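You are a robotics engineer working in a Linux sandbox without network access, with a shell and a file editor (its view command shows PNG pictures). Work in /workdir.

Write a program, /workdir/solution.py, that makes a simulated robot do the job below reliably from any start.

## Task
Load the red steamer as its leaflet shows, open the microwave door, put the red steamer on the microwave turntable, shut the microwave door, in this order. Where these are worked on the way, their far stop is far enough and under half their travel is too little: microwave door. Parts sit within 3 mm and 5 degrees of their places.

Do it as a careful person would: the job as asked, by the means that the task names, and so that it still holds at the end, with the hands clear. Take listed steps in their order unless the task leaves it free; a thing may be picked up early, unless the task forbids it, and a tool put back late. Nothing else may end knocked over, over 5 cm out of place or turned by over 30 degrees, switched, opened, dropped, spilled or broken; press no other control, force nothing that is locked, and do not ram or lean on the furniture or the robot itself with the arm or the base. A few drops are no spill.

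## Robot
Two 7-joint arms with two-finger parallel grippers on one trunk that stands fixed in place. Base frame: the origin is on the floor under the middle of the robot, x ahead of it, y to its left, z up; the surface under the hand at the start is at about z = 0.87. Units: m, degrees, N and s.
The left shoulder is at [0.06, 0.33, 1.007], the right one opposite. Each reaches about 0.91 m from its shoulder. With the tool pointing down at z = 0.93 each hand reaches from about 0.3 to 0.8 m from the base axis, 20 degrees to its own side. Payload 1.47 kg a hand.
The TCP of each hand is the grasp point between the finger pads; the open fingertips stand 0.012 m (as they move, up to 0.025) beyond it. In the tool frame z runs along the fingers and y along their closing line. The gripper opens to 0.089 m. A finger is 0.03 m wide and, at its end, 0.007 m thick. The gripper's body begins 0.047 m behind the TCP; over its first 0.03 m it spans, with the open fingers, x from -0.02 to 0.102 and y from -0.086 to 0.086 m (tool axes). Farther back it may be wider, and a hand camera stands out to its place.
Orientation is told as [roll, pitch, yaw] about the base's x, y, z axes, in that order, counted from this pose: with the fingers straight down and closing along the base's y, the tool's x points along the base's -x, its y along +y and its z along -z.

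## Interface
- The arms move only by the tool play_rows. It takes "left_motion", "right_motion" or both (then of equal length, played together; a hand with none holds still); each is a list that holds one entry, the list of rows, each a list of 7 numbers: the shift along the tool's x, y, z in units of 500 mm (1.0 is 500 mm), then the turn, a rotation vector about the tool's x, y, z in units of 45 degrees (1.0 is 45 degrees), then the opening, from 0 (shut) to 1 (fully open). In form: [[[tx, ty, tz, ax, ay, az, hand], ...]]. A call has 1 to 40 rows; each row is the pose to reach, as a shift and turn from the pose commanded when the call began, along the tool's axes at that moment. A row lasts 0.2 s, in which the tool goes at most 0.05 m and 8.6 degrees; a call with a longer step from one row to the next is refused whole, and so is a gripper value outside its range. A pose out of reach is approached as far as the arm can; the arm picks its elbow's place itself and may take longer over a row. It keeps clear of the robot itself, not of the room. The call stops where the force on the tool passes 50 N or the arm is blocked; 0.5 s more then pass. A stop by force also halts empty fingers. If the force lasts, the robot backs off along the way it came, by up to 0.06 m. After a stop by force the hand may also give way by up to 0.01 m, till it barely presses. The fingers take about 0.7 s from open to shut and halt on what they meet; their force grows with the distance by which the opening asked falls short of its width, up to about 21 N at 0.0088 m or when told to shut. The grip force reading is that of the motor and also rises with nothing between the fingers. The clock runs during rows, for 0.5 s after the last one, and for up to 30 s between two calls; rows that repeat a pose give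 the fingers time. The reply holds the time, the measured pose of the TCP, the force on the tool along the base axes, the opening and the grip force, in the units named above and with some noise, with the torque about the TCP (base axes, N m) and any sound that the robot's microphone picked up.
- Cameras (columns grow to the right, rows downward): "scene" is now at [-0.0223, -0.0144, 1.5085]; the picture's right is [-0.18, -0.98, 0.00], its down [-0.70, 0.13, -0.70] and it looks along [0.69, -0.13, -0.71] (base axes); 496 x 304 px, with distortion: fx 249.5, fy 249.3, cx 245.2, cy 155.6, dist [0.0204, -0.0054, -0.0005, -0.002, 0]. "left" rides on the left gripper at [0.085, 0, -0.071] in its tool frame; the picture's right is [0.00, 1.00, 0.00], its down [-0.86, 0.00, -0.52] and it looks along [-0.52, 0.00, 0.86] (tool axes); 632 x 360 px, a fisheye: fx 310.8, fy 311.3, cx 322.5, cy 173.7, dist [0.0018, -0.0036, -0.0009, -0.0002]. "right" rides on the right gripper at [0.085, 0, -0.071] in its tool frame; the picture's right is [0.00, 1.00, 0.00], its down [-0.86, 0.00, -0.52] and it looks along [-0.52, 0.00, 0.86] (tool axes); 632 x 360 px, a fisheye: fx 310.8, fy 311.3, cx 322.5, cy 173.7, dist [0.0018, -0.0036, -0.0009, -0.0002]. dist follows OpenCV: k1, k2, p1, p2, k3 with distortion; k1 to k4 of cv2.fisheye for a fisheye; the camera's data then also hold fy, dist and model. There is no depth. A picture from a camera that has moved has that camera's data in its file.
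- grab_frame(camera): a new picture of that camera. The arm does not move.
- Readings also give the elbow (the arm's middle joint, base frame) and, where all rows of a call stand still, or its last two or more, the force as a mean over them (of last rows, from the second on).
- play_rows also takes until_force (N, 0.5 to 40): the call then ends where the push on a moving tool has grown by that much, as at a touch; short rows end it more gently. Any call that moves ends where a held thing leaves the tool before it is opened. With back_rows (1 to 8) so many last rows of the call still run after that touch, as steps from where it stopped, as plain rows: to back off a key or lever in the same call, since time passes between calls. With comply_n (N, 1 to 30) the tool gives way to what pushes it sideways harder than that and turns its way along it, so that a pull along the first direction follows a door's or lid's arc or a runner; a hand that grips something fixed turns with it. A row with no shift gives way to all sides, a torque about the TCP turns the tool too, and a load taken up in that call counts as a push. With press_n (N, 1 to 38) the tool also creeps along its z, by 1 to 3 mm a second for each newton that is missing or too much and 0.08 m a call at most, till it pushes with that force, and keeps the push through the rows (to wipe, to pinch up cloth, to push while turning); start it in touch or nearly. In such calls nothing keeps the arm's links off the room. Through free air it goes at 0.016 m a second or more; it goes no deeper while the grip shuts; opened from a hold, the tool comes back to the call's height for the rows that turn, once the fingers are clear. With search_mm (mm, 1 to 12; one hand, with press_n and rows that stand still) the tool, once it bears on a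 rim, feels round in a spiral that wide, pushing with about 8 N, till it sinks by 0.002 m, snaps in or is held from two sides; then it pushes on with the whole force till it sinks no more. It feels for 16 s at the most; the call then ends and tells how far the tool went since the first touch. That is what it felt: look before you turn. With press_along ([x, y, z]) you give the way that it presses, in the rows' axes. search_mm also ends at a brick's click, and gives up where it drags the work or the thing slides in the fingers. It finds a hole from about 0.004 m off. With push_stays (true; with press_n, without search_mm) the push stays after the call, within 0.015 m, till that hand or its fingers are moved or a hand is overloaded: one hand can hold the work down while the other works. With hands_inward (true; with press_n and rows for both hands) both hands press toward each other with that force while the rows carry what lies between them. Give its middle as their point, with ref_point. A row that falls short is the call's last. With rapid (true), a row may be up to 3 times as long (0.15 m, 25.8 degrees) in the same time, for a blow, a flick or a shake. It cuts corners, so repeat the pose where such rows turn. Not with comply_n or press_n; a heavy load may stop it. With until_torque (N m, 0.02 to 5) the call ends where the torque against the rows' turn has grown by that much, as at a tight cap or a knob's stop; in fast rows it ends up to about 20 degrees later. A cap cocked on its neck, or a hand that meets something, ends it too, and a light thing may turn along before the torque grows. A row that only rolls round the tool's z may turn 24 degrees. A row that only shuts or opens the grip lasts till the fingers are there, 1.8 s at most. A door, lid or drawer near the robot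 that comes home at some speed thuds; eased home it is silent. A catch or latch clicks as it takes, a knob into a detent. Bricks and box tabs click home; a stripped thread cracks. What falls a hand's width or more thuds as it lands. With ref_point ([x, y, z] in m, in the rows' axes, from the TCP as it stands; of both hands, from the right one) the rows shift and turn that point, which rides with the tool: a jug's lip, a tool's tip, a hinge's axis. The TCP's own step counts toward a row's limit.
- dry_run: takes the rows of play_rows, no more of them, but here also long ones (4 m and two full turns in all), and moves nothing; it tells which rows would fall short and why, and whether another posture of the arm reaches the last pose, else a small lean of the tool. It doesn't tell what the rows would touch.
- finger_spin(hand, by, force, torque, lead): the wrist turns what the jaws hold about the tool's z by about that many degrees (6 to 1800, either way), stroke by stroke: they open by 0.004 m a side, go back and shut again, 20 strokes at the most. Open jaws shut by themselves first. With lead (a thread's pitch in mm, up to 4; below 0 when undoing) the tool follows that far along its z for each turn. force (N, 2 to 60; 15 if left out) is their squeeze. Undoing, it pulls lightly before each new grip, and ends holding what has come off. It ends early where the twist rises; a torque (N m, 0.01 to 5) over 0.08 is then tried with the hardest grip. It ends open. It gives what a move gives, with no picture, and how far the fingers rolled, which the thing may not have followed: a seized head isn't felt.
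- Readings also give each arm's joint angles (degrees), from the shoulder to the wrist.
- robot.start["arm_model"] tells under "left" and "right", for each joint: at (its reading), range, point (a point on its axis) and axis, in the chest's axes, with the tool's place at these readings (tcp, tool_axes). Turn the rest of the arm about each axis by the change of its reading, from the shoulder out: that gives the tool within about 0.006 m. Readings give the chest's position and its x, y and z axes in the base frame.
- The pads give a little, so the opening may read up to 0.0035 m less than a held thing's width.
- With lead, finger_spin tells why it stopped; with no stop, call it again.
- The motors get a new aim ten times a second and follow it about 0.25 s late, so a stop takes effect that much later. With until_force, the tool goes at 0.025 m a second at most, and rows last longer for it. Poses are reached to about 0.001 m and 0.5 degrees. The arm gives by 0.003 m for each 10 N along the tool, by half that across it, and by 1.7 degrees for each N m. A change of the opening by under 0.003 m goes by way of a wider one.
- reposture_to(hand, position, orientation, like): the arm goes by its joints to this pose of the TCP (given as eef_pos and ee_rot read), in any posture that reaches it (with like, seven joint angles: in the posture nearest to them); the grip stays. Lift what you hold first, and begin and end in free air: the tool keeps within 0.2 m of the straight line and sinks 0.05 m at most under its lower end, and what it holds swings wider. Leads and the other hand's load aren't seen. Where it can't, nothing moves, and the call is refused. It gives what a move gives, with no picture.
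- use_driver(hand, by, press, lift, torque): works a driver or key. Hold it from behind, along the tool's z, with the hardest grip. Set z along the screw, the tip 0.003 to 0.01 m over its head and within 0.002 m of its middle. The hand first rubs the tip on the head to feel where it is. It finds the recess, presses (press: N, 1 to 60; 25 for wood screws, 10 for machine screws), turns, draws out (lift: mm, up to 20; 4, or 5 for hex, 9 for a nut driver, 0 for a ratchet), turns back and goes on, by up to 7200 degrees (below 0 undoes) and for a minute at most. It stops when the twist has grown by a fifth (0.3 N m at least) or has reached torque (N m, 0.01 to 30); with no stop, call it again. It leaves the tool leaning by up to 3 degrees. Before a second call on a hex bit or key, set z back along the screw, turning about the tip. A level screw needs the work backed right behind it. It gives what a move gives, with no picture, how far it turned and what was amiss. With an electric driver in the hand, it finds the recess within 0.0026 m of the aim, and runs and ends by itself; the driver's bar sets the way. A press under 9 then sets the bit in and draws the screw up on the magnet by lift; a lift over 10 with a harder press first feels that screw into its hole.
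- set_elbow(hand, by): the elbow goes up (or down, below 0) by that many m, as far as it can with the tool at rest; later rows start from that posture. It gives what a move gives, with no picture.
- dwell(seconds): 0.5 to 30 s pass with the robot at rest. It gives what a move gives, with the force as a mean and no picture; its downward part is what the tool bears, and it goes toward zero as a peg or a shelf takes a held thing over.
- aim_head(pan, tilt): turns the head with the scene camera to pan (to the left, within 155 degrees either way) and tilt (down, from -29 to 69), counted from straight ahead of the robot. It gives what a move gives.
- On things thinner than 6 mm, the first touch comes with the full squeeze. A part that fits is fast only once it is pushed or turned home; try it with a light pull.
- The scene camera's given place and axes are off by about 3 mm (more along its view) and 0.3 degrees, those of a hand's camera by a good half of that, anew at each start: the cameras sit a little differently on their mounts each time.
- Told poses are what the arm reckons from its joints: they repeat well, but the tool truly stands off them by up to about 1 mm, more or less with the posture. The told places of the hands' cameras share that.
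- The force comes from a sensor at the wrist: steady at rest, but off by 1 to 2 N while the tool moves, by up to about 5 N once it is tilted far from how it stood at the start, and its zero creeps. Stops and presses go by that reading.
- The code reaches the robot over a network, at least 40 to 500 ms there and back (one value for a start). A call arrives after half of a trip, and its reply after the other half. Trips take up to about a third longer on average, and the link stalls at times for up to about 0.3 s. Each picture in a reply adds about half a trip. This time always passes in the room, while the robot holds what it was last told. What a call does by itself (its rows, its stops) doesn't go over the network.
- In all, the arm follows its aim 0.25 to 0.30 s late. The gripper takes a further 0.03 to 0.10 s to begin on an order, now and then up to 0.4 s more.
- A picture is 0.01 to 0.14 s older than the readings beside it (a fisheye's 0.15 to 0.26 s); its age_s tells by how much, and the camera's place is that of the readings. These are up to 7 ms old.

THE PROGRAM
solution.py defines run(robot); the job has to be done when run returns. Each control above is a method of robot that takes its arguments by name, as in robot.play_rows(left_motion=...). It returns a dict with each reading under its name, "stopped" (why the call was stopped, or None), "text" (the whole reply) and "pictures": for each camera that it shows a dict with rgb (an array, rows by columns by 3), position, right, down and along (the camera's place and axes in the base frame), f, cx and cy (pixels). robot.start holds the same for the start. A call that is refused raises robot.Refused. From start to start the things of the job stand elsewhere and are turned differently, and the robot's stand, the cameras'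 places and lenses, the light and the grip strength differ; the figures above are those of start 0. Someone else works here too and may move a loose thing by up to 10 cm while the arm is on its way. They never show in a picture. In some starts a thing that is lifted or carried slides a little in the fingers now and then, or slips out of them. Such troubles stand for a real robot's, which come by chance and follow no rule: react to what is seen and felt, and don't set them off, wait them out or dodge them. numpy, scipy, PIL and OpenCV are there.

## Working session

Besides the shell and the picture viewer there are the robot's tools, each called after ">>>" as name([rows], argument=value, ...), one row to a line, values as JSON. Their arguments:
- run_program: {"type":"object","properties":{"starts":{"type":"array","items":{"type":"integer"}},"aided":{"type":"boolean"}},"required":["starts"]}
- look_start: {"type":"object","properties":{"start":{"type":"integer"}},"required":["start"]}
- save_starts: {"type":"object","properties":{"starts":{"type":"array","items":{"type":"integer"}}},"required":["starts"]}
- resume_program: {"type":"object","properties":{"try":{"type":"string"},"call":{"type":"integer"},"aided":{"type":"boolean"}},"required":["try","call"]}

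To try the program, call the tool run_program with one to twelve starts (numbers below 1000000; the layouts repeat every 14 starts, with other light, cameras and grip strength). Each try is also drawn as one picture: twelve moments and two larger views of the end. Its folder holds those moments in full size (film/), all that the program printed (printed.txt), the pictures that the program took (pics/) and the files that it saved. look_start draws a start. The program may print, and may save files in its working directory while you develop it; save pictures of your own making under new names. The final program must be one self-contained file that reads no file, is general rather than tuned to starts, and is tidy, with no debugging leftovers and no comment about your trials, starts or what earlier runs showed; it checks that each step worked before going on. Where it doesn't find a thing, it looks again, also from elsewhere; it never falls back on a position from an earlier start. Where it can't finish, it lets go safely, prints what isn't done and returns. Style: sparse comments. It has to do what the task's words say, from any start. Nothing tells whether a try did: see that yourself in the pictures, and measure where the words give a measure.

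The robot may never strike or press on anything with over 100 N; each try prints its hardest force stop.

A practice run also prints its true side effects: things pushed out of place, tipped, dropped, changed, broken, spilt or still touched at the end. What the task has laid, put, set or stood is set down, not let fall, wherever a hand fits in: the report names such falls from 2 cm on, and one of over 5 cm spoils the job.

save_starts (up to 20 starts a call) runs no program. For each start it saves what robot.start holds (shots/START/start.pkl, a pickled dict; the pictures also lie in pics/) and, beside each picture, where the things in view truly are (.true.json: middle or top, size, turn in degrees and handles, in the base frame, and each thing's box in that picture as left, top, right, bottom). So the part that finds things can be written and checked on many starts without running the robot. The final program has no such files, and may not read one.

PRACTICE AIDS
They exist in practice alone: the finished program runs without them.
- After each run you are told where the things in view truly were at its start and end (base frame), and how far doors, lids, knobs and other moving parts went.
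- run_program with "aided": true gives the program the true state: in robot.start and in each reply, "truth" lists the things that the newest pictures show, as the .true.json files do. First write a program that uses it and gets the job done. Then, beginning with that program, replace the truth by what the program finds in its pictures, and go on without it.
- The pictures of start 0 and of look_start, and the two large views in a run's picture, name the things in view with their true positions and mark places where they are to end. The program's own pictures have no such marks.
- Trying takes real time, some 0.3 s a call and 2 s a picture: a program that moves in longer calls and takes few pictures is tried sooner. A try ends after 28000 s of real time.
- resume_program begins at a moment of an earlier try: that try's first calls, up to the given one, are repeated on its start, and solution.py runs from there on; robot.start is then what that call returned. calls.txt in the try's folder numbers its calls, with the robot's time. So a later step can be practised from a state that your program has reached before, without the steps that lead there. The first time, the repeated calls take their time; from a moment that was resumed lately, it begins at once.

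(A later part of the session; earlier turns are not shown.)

```bash
cd /workdir && sed -n 860,1200p solution.py
```

```text
        self.robot = robot
        self.left, self.right = Arm(robot, "left", self.room), Arm(robot, "right", self.room)
        self.left.other, self.right.other = self.right, self.left
        self.offsets = {camera: np.zeros(6) for camera in ("scene", "left", "right")}
        self.oven = self.site = self.held = self.grasp = None
        self.door, self.jolted = 0.0, False
        self.loose, self.stack, self.homes = [], [], {}

    def point(self, x, y, z):
        return self.oven[0] + self.oven[1] @ (x, y, z)

    @property
    def top(self):
        return [t for t in self.stack if not t.kind.solids][-1]

    def door_frame(self, angle):
        R = turn(-angle * UP)
        return compose(self.oven, (HINGE - R @ HINGE, R))

    def room(self, without=()):
        yaw = heading(self.oven[1][:, 0])
        blocks = [block(self.point((x0 + x1) / 2, (y0 + y1) / 2, 0), ((x1 - x0) / 2, (y1 - y0) / 2), z0, z1, yaw)
                  for x0, x1, y0, y1, z0, z1 in ZONES]
        p, R = self.door_frame(self.door)
        blocks.append(block(p + R @ (0.02, 0.205, 0), (0.02, 0.205), 0.9, DOOR_TOP, yaw - self.door))
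        return blocks + [b for t in self.loose + self.stack if t not in (self.held, *without) for b in t.blocks()]

    # ------------------------------------------------------------ looking

    def view(self, camera, picture=None):
        picture = picture or self.robot.grab_frame(camera=camera)["pictures"][camera]
        hidden = [group for arm in (self.left, self.right) if camera in (arm.side, "scene") for group in arm.covers(camera)]
        return View(picture, self.offsets[camera], hidden)

    def look(self, point, distance=0.2, around=0, leans=(31, 18, 45, 60)):
        """A picture of a point from the right hand; `around` turns the camera from the far side of the hand."""
        arm = self.right
        yaws = heading(point - arm.chain.shoulder) + around + np.array([0, -25, 25, -50, 50, -80, 80])
        for extra, lean, yaw in itertools.product((0, 0.06), leans, yaws):
            R = down(yaw, lean, yaw)
            pose = point - R @ (EYE + (distance + extra) * SIGHT), R
            if hand_gaps([pose], SPAN, self.room())[0] > 0.012 and arm.plan([pose]) and arm.reach(pose):
                if arm.opening < SPAN:
                    arm.grip(SPAN)
                return self.view("right")
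        raise Trouble(f"no view of {np.round(point, 2)}")

    def park(self, arm):
        side = np.sign(arm.chain.shoulder[1])
        arm.travel((np.array([0.26, 0.32, 1.39]), down(-30)) if side > 0 else (np.array([0.33, -0.6, 1.2]), down(-40)))

    def find_microwave(self):
        views = [self.view(camera, picture) for camera, picture in self.robot.start["pictures"].items()]
        for pan in (10, 35, -15, None):
            score, pose = spot_microwave(views)
            if score > 0.2:
                self.oven, share = fit(face_model(FACE), pose, views, (0.02, 0.02, 0), (0, 0, 1), (0.02, 0.012, 0.008), tolerance=0.004)
                if share > 0.45:
                    return
            if pan is not None:
                self.robot.aim_head(pan=pan, tilt=35)
                self.left.move(self.left.p + (0, 0.04, 0.01), down(-10, 45, -10))
                views = [self.view("scene"), self.view("left")]
        raise Trouble("the microwave is not seen")

    def measure_microwave(self):
        for distance in (0.24, 0.28, 0.21):
            views = [self.look(self.point(0, y, z), distance, around, (85, 70))
                     for y, z, around in ((0.22, 1.03, -25), (0.01, 1.08, -45), (0.01, 0.99, -10))]
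            pose, share = fit(face_model(FACE), self.oven, views, (0.01, 0.01, 0), (0, 0, 2), (0.012, 0.006, 0.003, 0.002))
            if share > 0.45:
                self.oven = pose
                return
        raise Trouble("the microwave's face is not seen clearly")

    def measure_edge(self):
        """Finds the stack's site, where the handle stands out over the side counter's edge and fingers fit above and below it."""
        model = face_model(np.array([(x, 0, 0, 0, 1, 0, 1, 0, 0, 0.1, 0.1, 0.1) for x in np.arange(-0.09, 0.09, 0.003)]))
        guess = self.point(-0.3, ZONES[1, 3], COUNTER), self.oven[1]
        for around in (0, -60, 60):
            view = self.look(guess[0] - 0.03 * guess[1][:, 1], 0.24, around)
            edge, share = fit(model, guess, [view], (0, 0.05, 0), (0, 0, 3), (0.035, 0.012, 0.004), tolerance=0.0015)
            if share > 0.7:
                self.site = compose(edge, (np.array([-0.015, -0.063, 0.0]), turn(-90 * UP)))
                return
        raise Trouble("the counter's edge is not seen")

    def calibrate(self):
        """Finds how the right camera sits on its mount, from views all round the base."""
        for _ in range(3):
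            base = self.find(BASE)[0]
            views = [self.look(base.middle, distance, around) for distance, around in ((0.2, -110), (0.26, -55), (0.2, 0), (0.26, 55), (0.2, 110))]
            model, saved = edge_model(BASE), self.offsets["right"].copy()
            pose = at(base.pose[0], COUNTER), turn(base.yaw * UP)
            pose = fit(model, pose, views, (0.005, 0.005, 0), (0, 0, 3), (0.008, 0.004, 0.004), calibrate=True)[0]
            if min(fit(model, pose, [view], 0, 0, (0.003,), tolerance=0.002)[1] for view in views) > 0.7:
                return
            self.offsets["right"][:] = saved
        raise Trouble("the views of the base don't agree")

    def is_loose(self, thing):
        """Whether a thing stands on the working part of the counter, apart from the stack."""
        zones, under, above = self.room()[:len(ZONES)], *(np.array([[*thing.middle[:2], z, 0]]) for z in (0.5, COUNTER + 0.04))
        return clearance(under, zones[:2]) < 0 < clearance(above, zones[2:]) and not any(map(thing.overlaps, self.stack[:1]))

    def survey(self, around=0):
        views = [self.look(self.point(x, y, COUNTER), 0.31, around) for x, y in SURVEY]
        kinds = [kind for kind in (BASE, GREEN, WHITE, LID) if all(layer.kind is not kind for layer in self.stack)]
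        squares = surest(spot(kinds, views, self.point(-0.2, -0.6, 0), (0.3, 0.55), COUNTER + 0.002, 0.28))
        rounds = surest(spot(ROUNDS, views, self.point(-0.09, -0.27, 0), (0.35, 0.35), COUNTER + 0.002, 0.34))
        self.loose = [t for t in squares + rounds if self.is_loose(t) and not any(t is not s and t.overlaps(s) for s in squares)]

    def examine(self, thing, around):
        """Looks closely where a thing was; gives the thing as it is now, with the picture."""
        kind, centre = thing.kind, thing.middle
        view = self.look(centre + kind.height / 2 * UP, 0.17 if kind.solids else 0.21, around)
        self.loose.remove(thing)
        kinds, half, guesses = (ROUNDS, 0.14, []) if kind.solids else ([kind], 0.2, [thing])
        seen = [t for t in locate(kinds, view, centre, half, COUNTER + 0.002, guesses) if self.is_loose(t)]
        self.loose = seen + [t for t in self.loose if not any(t.overlaps(s) and t.radius < 2 * s.radius for s in seen)]
        return next((t for t in seen if t.kind is kind and norm(t.middle - centre) < 0.03), None), view

    def find(self, kind):
        for around in (0, -50, 50):
            for _ in range(8):
                known = [t for t in self.loose if t.kind is kind]
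                if not known:
                    break
                thing, view = self.examine(known[0], around)
                if thing:
                    return thing, view
            self.survey(around)
        raise Trouble(f"no {kind.name} is found")

    def recheck(self):
        """Looks at the stack's top layer, wherever the stack is now; gives the picture."""
        layer = self.top
        for distance, around in ((0.2, 0), (0.3, 0), (0.2, -60), (0.2, 60)):
            view = self.look(layer.pose[0] + layer.kind.height * UP, distance, around)
            for seen in locate([layer.kind], view, layer.pose[0], 0.22, layer.pose[0][2], [layer]):
                shift = at(seen.pose[0] - layer.pose[0], 0)
                R = turn(wrap(seen.yaw - layer.yaw, 360 if layer.kind is BASE else 90) * UP)
                motion = compose((layer.pose[0] + shift, R @ layer.pose[1]), inverse(layer.pose))
                for thing in self.stack:
                    thing.pose = compose(motion, thing.pose)
                if norm(shift) < 0.02 and distance < 0.25:
                    return view
        raise Trouble(f"the {layer.kind.name} is not seen on the stack")

    # ------------------------------------------------------------ picking and placing

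    def choose(self, thing, places):
        """The hold that suits both the thing's place and one of the new places, with the tool's poses there."""
        arm, kind, blocks = self.right, thing.kind, self.room([thing])
        blocks[:2] = [b - 0.008 * np.eye(8)[2] for b in blocks[:2]]

        def ranked(poses, hold, spare, enough):
            tools = [compose(twin, hold) for pose in poses for twin in twins(kind, pose)]
            tools = [(p, R) for p, R in tools if abs(R[2, 1]) < 0.12 and R[2, 2] < -0.4]
            gaps = np.min([hand_gaps([backed(tool, by) for tool in tools], kind.width + spare, blocks) for by in (0, 0.03, 0.06)], 0) if tools else []
            twists = [abs(wrap(heading(R[:, 1]) + 90 - heading(p - arm.chain.shoulder))) for p, R in tools]
            return sorted(((min(gap, enough) - 1e-5 * twist, tool) for gap, twist, tool in zip(gaps, twists, tools) if gap > 0.001),
                          key=lambda option: -option[0])

        def reachable(options):
            for merit, tool in options[:16]:
                for ease, _ in arm.plan([backed(tool, 0.06), tool, raised(tool, 0.075)]):
                    return merit + 0.3 * min(ease - 0.08, 0), tool
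            return -1, None

        best = -0.5, None
        for cost, hold in holds(kind, thing.upright):
            grasps, releases = ranked([thing.pose], hold, 0.014, 0.008), ranked(places, hold, 0.006, 0.008)
            if grasps and releases and grasps[0][0] + releases[0][0] - cost > best[0]:
                (first, grasp), (second, release) = reachable(grasps), reachable(releases)
                if first + second - cost > best[0]:
                    best = first + second - cost, (grasp, release)
        return best[1]

    def pick(self, thing, view, grasp):
        """Takes a thing after a last look; tells whether it is in the hand."""
        arm, kind, model = self.right, thing.kind, edge_model(thing.kind)
        arm.grip(kind.width + 0.014)
        arm.travel(backed(grasp, 0.06), grasp, raised(grasp, 0.075))
        arm.settle(*backed(grasp, 0.06))
        near, hold = self.view("right"), compose(inverse(thing.pose), grasp)
        pose = fit(model, thing.pose, [view, near], 0.003, 0, (0.003, 0.002), swell=0.0002)[0]
        share = fit(model, pose, [near], 0, 0, (0.002,), contrast=1.5 if TINT[kind] else 4.5)[1]
        if share < (0.42 if kind.solids else 0.55) or norm((pose[0] - thing.pose[0])[:2]) > 0.003:
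            return False
        thing.pose, grasp = pose, compose(pose, hold)
        arm.touch(grasp[0], 4, 0.004)
        if norm(arm.p - grasp[0]) < 0.003 and arm.settle(*grasp):
            arm.grip(kind.squeeze)
            if self.holding(kind) and arm.squeeze > 0.3:
                self.held, self.grasp, arm.load = thing, grasp, moved(thing.balls(), *inverse(hold))
                return True
        arm.grip(kind.width + 0.014)
        arm.move(*backed(grasp, 0.06), step=0.012)
        return False

    def holding(self, kind):
        """What the opening tells. It can't tell of a dumpling, which the next look into the basket accounts for."""
        return kind is DUMPLING or max(0.001, kind.width - 0.004) < self.right.width < kind.width + 0.004

    def lower(self, release):
        """Brings the held thing down till it stands, which is early if it has slid in the fingers; tells whether it does."""
        arm, p, soft = self.right, release[0], self.held.kind is DUMPLING
        arm.settle(at(p, arm.p[2]), release[1])
        force, beyond = (3.5, 0.002) if soft else (6, 0.006)
        met = arm.touch(p + 0.014 * UP, force, 0.004) or arm.touch(p - beyond * UP, force)
        return (met or soft) and arm.p[2] < p[2] + 0.022 and self.holding(self.held.kind)

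    def insert(self, release):
        """Feels for the hollow that takes the held thing. A high touch all round means that it has slid in the fingers."""
        arm, (p, R) = self.right, release
        deep = p[2] + 0.0025
        for nudge in [0 * UP, *(0.002 * unit(np.array([0, 120, 240, 60, 180, 300])))]:
            arm.sounds = ""
            if not self.lower((p + nudge, R)):
                return False
            if "snap" in arm.sounds or arm.p[2] < deep:
                return True
            if not nudge.any():
                deep = max(deep, arm.p[2] - 0.002)
            arm.move(arm.p + 0.007 * UP)
        return self.lower(release) and (self.held.kind is not PLUG or arm.p[2] < p[2] + 0.009)

    def still_there(self, layer, lookout):
        if norm(self.right.p - lookout[0]) > 0.01:
            self.right.move(*lookout, step=0.02)
        return fit(edge_model(layer.kind), layer.pose, [self.view("right")], 0.001, 0, (0.003, 0.002))[1] > 0.5

    def put(self, release, support=None):
        """Sets the held thing down, after a look past it to see that the layer which is to bear it is still there."""
        arm, kind = self.right, self.held.kind
        above = raised(release, 0.075)
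        asides = [0.1 * self.site[1][:, 0], -0.06 * at(above[1][:, 0], 0)] if support and not kind.solids else [0]
        lookouts = [(above[0] + aside, above[1]) for aside in asides]
        arm.move(*raised(arm.pose, 0.07), step=0.012)
        if self.holding(kind):
            arm.travel(*lookouts, above, release, backed(release, 0.06))
        if not self.holding(kind) or (support and not any(self.still_there(support, lookout) for lookout in lookouts)):
            return False
        if not (arm.move(*above, step=0.02) and arm.move(*raised(release, 0.06 if kind in (CORN, DUMPLING) else 0.035))):
            return False
        return self.insert(release) if support and kind in (CORN, PLUG) else self.lower(release)

    def put_back(self):
        if self.holding(self.held.kind):
            self.put(self.grasp)
        self.let_go()

    def let_go(self):
        arm = self.right
        arm.grip(self.held.kind.width + 0.006)
        arm.move(*backed(arm.pose, 0.06), step=0.008)
        self.held, arm.load = None, EMPTY

    def transfer(self, thing, view, places, support=None):
        """Moves a thing to one of the places; tells whether it was set down there."""
        choice = self.choose(thing, places)
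        direct = choice is not None
        for spare in self.spare_places(thing):
            choice = choice or self.choose(thing, spare)
        if not choice:
            raise Trouble(f"the hand can't get at the {thing.kind.name}")
        grasp, release = choice
        if not self.pick(thing, view, grasp):
            return False
        if not self.put(release, support if direct else None):
            self.put_back()
            return False
        thing.pose = compose(release, compose(inverse(self.grasp), thing.pose))
        self.let_go()
        return direct

    def spare_places(self, thing):
        """Poses on the free counter before the microwave from which a thing is easy to take: upright ones, then lying ones."""
        blocks = self.room([thing])[2:]
        spots = [self.point(-0.11, y, COUNTER) for y in (-0.08, -0.04, 0, 0.04)]
        p = max(spots, key=lambda p: min(clearance(np.array([[*p, 0]]), blocks), 0.1))
        lying = [turn(a * UP) @ turn(90 * unit(90)) for a in range(0, 360, 30) if thing.kind.solids]
        lying = [(p + thing.radius * UP - R[:, 2] * thing.kind.height / 2, R) for R in lying if abs(R[0, 2]) < 0.1]
        return [(p, np.eye(3))], lying

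    # ------------------------------------------------------------ loading

    def clear_site(self, gap):
        """Moves aside small things that stand too close to the stack's site."""
        for _ in range(6):
            close = [t for t in self.loose if t.kind.solids and np.abs((t.middle - self.site[0]) @ self.site[1]).max() < HALF + t.radius + gap]
            if not close:
                return
            thing, view = self.examine(close[0], 0)
            if thing:
                self.transfer(thing, view, [])

    def on_site(self, base, tolerance):
        return norm((base.pose[0] - self.site[0])[:2]) < tolerance and norm(base.pose[1][:2, 0] - self.site[1][:2, 0]) * HALF < tolerance

    def place_base(self):
        self.clear_site(0.01)
        for _ in range(7):
            base, view = self.find(BASE)
            if self.on_site(base, 0.004):
                base.pose = at(base.pose[0], COUNTER), turn(base.yaw * UP)
                self.loose.remove(base)
                self.stack.append(base)
                return
            self.transfer(base, view, [self.site])
        raise Trouble("the base doesn't stay at the counter's edge")

    def sits(self, thing, place):
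        """Looks whether a square part lies level and low on the stack; gives that and the last picture."""
        for around in (0, -60, 60):
            view = self.look(thing.pose[0] + thing.kind.height * UP, 0.2, around)
            for seen in locate([thing.kind], view, thing.pose[0], 0.2, thing.pose[0][2], [thing]):
                p, R = thing.pose = seen.pose
                if abs(p[2] - place[0][2]) + HALF * norm(R[:2, 2]) < 0.003:
                    thing.pose = at(p, place[0][2]), turn(thing.yaw * UP)
                    return True, view
        return False, view

    def add_layer(self, kind):
        for _ in range(7):
            if self.top.kind is BASE and not self.on_site(self.top, 0.008):
                self.loose.append(self.stack.pop())
                self.place_base()
            self.clear_site(0.055)
            thing, view = self.find(kind)
            self.homes[kind], place = thing.pose, nest(self.top)
            if self.transfer(thing, view, [place], self.top):
                for next_place in (place, self.homes[kind]):
                    seated, view = self.sits(thing, place)
                    if seated:
                        self.loose.remove(thing)
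                        self.stack.append(thing)
                        return
                    self.transfer(thing, view, [next_place])
            self.recheck()
```

```bash
cd /workdir && sed -n 1200,1503p solution.py
```

```text
            self.recheck()
        raise Trouble(f"the {kind.name} doesn't sit on the stack")

    def fill(self, kind):
        basket = self.top
        for _ in range(14):
            view = self.recheck()
            free = seats(basket)
            inside = locate([kind], view, basket.pose[0], 0.085, free[0][0][2], [Thing(kind, seat) for seat in free])
            inside = [t for t in inside if np.abs((t.middle - basket.middle) @ basket.pose[1]).max() < 0.055]
            inside = [t for t in inside if kind is CORN or not perforated(view, t.middle)]
            self.stack[self.stack.index(basket) + 1:] = inside
            astray = []
            for thing in inside:
                others = [seat for seat in free if norm(seat[0] - thing.pose[0]) > 0.002 or not thing.upright]
                astray += [thing] * (len(others) == len(free))
                free = others
            if not free:
                return
            thing, view = (astray[0], view) if astray else self.find(kind)
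            if astray:
                free = [min(free, key=lambda seat: norm(seat[0] - thing.middle))]
            if self.transfer(thing, view, free, basket):
                self.loose = [t for t in self.loose if t is not thing]
            elif thing not in self.loose and self.is_loose(thing):
                self.loose.insert(0, thing)
        raise Trouble(f"the {kind.name} doesn't sit in the {basket.kind.name}")

    def add_plug(self):
        arm, lid = self.right, self.top
        for _ in range(8):
            for seen in locate([PLUG], self.recheck(), lid.pose[0], 0.04, lid.pose[0][2] + BORE):
                if seen.upright and norm((seen.middle - lid.middle)[:2]) < 0.003:
                    self.stack.append(seen)
                    if "snap" not in arm.sounds.rpartition("pop")[2]:
                        self.press_home(seen)
                    return
            thing, view = self.find(PLUG)
            if self.transfer(thing, view, [raised(lid.pose, BORE)], lid):
                self.loose.remove(thing)
        raise Trouble("the plug doesn't go into the lid")

    def press_home(self, plug):
        arm = self.right
        seated = plug.pose[0] + (PLUG.height + tip_length(0)) * UP, down(0)
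        arm.grip(0)
        arm.travel(raised(seated, 0.03), seated)
        arm.sounds = ""
        met = arm.touch(seated[0] - 0.01 * UP, 12)
        proud = arm.p[2] - seated[0][2]
        arm.move(*raised(seated, 0.05))
        if not met or (proud > 0.003 and "snap" not in arm.sounds):
            raise Trouble("the plug doesn't go home")

    def reload(self):
        """Opens the steamer again after a jolt, seats the food that has shifted, and closes it."""
        for _ in range(6):
            layer = self.top
            if layer.kind is GREEN:
                for _, step in self.filling():
                    step()
                self.jolted = False
                return
            if self.transfer(layer, self.recheck(), [self.homes[layer.kind]]):
                del self.stack[self.stack.index(layer):]
                self.loose.insert(0, layer)
        raise Trouble(f"the {self.top.kind.name} doesn't come off the stack")

    # ------------------------------------------------------------ the microwave

    def see_door(self, *cameras):
        """Measures the angle of a door that is less than half open; gives 90 where it isn't seen there."""
        views, angles = [self.view(camera) for camera in ("scene", *cameras)], np.arange(0, 45, 1.0)
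        shares = [fit(face_model(DOOR), self.door_frame(a), views, 0, 0, (0.008,), tolerance=0.004)[1] for a in angles]
        return angles[np.argmax(shares)] if max(shares) > 0.5 else 90

    def hook(self, dip, depth, angle=0.0, aside=0.0):
        """The open hand with one finger reaching slantwise into the door's grip pocket."""
        R = level(-36, dip)
        return compose(self.door_frame(angle), backed((POCKET + (0, aside, 0) - R @ HOOK, R), -depth))

    def unlatch(self):
        """Pulls the door ajar with whichever arm reaches its pocket best."""
        paths = {dip: [self.hook(dip, *stop) for stop in ((-0.08, 0), (0.021, 0), (0.021, 18), (-0.05, 18))] for dip in (0, 10, 20)}
        ways = [(merit - dip / 1000, arm, dip) for arm in (self.left, self.right) for dip in paths for merit, _ in arm.plan(paths[dip])]
        if not ways:
            raise Trouble("neither arm reaches the door")
        _, arm, dip = max(ways, key=lambda way: way[0])
        arm.travel((at(arm.p, 1.2), arm.R))
        for aside in (0, 0.002, -0.002, 0.004, -0.004):
            arm.grip(SPAN)
            arm.travel(*paths[dip])
            arm.settle(*self.hook(dip, -0.02, 0, aside))
            goal = self.hook(dip, 0.021, 0, aside)
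            arm.touch(goal[0], 5, 0.002)
            depth = 0.021 + (arm.p - goal[0]) @ goal[1][:, 2]
            if depth > 0.014:
                arm.play([self.hook(dip, depth, angle, aside - 0.002) for angle in np.linspace(0.5, 18, 36)])
            arm.move(*backed(arm.pose, 0.07), step=0.004)
            self.door = self.see_door(arm.side)
            if 12 < self.door < 45:
                return
            if 2 < self.door < 45:
                self.shut_door()
            self.door = 0.0
        raise Trouble("the door doesn't come open")

    def push_door(self, end, force=6):
        """Swings the door with a fingertip laid against its top edge, the last part gently."""
        arm, way, clear = self.left, np.sign(end - self.door), DOOR_TOP + 0.032
        start, lead = (self.door, 0.06) if way > 0 else (min(self.door + 3, 100), -0.04)

        def finger(angle, gap=0.0, z=DOOR_TOP - 0.023):
            lean, radius = (np.interp(angle, (20, 85), ends) for ends in ((45, 0), (0.28, 0.32)))
            tip = HINGE + radius * unit(-90 - angle) + (lead + way * gap) * unit(-angle) + z * UP
            return compose(self.oven, backed((tip, down(-0.8 * angle, lean, -0.8 * angle)), tip_length(0)))

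        arm.grip(0)
        arm.travel(finger(start, 0.015, clear), *map(finger, np.linspace(start, end, 3)))
        if arm.touch(finger(start, 0.015)[0], 5, 0.005):
            arm.move(*finger(start, 0.015, clear))
            raise Trouble("the finger doesn't get past the door's top edge")
        arm.move(*finger(start), step=0.004)
        if arm.play([finger(angle) for angle in np.linspace(start, end - 10 * way, 30)]):
            arm.play([finger(angle) for angle in np.linspace(end - 10 * way, end, 40)], until_force=force)
        tip = (arm.p + tip_length(0) * arm.R[:, 2] - self.point(*HINGE)) @ self.oven[1]
        self.door = np.clip(wrap(-90 - heading(tip)) + np.degrees(np.arcsin(lead / norm(tip[:2]))), 0, 100)
        arm.move(*finger(self.door, 0.02), step=0.01)
        arm.move(*finger(self.door, 0.02, clear))

    def open_door(self):
        self.park(self.right)
        self.robot.aim_head(pan=float(heading(self.point(0, 0.2, 0))), tilt=40)
        if self.door < 12:
            fit(face_model(FACE), self.oven, [self.view("scene")], 0, 0, (0.014, 0.008, 0.008), calibrate=True, tolerance=0.004)
            self.unlatch()
        self.park(self.right)
        if self.door < 45:
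            self.push_door(55)
        self.push_door(103)
        self.park(self.left)
        if min(self.door, self.see_door()) < 85:
            raise Trouble("the door isn't wide open")

    def shut_door(self):
        self.park(self.right)
        if self.door > 60:
            self.push_door(50)
        for force in (16, 22, 28):
            self.left.sounds = ""
            self.push_door(-6, force)
            self.park(self.left)
            self.door = self.see_door()
            if self.door <= (2 if "click" in self.left.sounds else 0):
                return
            if self.door > 45:
                break
        raise Trouble("the door isn't seen shut")

    def on_turntable(self, short, tilt, yaw):
        """The steamer's pose short of the turntable's middle, tilted about the far edge of its foot."""
        R = turn(yaw * UP) @ turn(tilt * unit(90))
        return compose(self.oven, (TURNTABLE + (HALF - short) * unit(yaw) - HALF * R[:, 0], R))

    def has_handle(self):
        """A steamer that sags forces the fingers apart."""
        return abs(self.right.width - 0.021) < 0.0018

    def leave_handle(self):
        """Sets the steamer down where it is and draws the fingers off its handle."""
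        arm = self.right
        if arm.width > arm.opening + 0.01:
            arm.touch(arm.p - 0.026 * UP, 4)
            arm.grip(0.024)
        arm.grip(0.032)
        arm.move(*backed(arm.pose, 0.055), step=0.005)

    def guide(self, grasp, *path):
        """Takes the handle by its sides and leads the steamer along without lifting it."""
        arm = self.right
        if arm.settle(*backed(grasp, 0.06)) and not arm.touch(grasp[0], 4, 0.004):
            arm.grip(0)
            if abs(arm.width - 0.031) < 0.004:
                legs = zip((grasp, *path), (*path, path[-1]))
                arm.play([pose for leg in legs for pose in between(*leg, 0.002, 0.4)], until_force=20)
            arm.grip(0.047)
        arm.move(*backed(arm.pose, 0.06), step=0.008)

    def slide_home(self):
        """Slides a stack that has been moved back to the counter's edge."""
        hold = backed((np.array([-0.099, 0.0, 0.012]), down(180, 25, 0)), tip_length(0.031))
        grasp, goal = compose(self.stack[0].pose, hold), compose(self.site, hold)
        self.clear_site(0.055)
        self.right.grip(0.047)
        self.right.travel(backed(grasp, 0.06), grasp, goal, backed(goal, 0.06))
        self.guide(grasp, goal)

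    def take_handle(self, onward):
        """Takes the handle between the fingers from above and below; gives the tool's pose."""
        arm = self.right
        for _ in range(5):
            self.recheck()
            if not self.on_site(self.stack[0], 0.012):
                self.slide_home()
                continue
            grasp = compose(self.stack[0].pose, FLAT_HOLD)
            ready = backed(grasp, 0.07)
            arm.grip(0.05)
            arm.travel(raised(ready, 0.12), ready, grasp, raised(grasp, 0.106), *onward)
            if arm.settle(*ready) and not arm.touch(grasp[0], 5, 0.004):
                arm.grip(0)
                if self.has_handle():
                    return grasp
            self.leave_handle()
            arm.move(*raised(ready, 0.12))
        raise Trouble("the steamer's handle doesn't come between the fingers")

    def carry_in(self):
        """Carries the steamer in as far as the hand goes, and tilts it as it will rest there, on the turntable's rim."""
        arm = self.right
        onward = [raised(compose(self.on_turntable(*stop), FLAT_HOLD), rise)
                  for stop, rise in (((0.263, -1, 15), 0.031), ((0.143, -1, 15), 0.031), (DESCENT[0], 0.009))]
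        if self.jolted:
            self.reload()
        grasp = self.take_handle(onward)
        path = [raised(grasp, 0.02), raised(grasp, 0.106), *onward]
        for k, step in enumerate((0.002, 0.01, 0.015, 0.01, 0.006)):
            if not (arm.move(*path[k], step=step, swing=3) and self.has_handle()):
                self.jolted = True
                for pose in reversed(path[:k]):
                    arm.move(*pose, step=0.006, swing=3)
                self.leave_handle()
                raise Trouble("the steamer doesn't get into the microwave")
        self.leave_handle()
        self.stack = []
        arm.move(*backed(arm.pose, 0.1), step=0.02)

    def centre_steamer(self):
        """Eases the steamer off the turntable's sloping rim to its middle."""
        arm, stops = self.right, [self.on_turntable(*stop) for stop in DESCENT]
        path = [compose(stop, SIDE_HOLD) for stop in stops]
        lookout = backed(path[0], 0.18)
        arm.grip(0.047)
        arm.travel(lookout, *path)
        for _ in range(4):
            view = self.view("right")
            fits = [fit(face_model(GREEN_BAND), stop, [view], (0.01, 0.01, 0), (0, 0, 5), (0.02, 0.01, 0.005), tolerance=0.003) for stop in stops]
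            pose, share = max(fits, key=lambda found: found[1])
            short = norm((pose[0] - stops[-1][0])[:2])
            if share < 0.6:
                break
            if short < 0.014:
                return
            grasp = path[0] if norm(pose[0] - stops[0][0]) < 0.008 else compose(pose, SIDE_HOLD)
            self.guide(grasp, *(tool for tool, stop in zip(path, DESCENT) if stop[0] < short - 0.01))
            arm.move(*lookout, step=0.02)
        raise Trouble("the steamer isn't seen in the middle of the turntable")

    def stand_back(self):
        """Sets down what is held and takes the hands away, as far as that can be done."""
        for action in [self.put_back] * bool(self.held) + [lambda: self.park(self.right), lambda: self.park(self.left)]:
            with contextlib.suppress(Trouble, self.robot.Refused):
                action()

    def prepare(self):
        self.find_microwave()
        self.park(self.left)
        self.survey()
        self.calibrate()
        self.measure_microwave()
        self.measure_edge()

    def attempt(self, step):
        """Does a step, a second time from a fresh posture if need be; gives what stopped it."""
        for _ in range(2):
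            try:
                step()
                return None
            except (Trouble, self.robot.Refused) as error:
                trouble = error
                self.stand_back()
        return trouble

    def filling(self):
        return [("put the corn in", lambda: self.fill(CORN)), ("put the white basket on", lambda: self.add_layer(WHITE)),
                ("put the dumplings in", lambda: self.fill(DUMPLING)), ("put the lid on", lambda: self.add_layer(LID)),
                ("push the vent plug in", self.add_plug)]

    def steps(self):
        return [("find the things", self.prepare), ("set the base ready", self.place_base),
                ("put the green basket on", lambda: self.add_layer(GREEN)), *self.filling(),
                ("open the door", self.open_door), ("put the steamer in", self.carry_in),
                ("centre it on the turntable", self.centre_steamer), ("shut the door", self.shut_door)]


def run(robot):
    job = Job(robot)
    steps = job.steps()
    for k, (_, step) in enumerate(steps):
        trouble = job.attempt(step)
        if trouble:
            print(f"Stopped: {trouble}. Not done: {', '.join(name for name, _ in steps[k:])}.")
            return
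    print("Done.")
```

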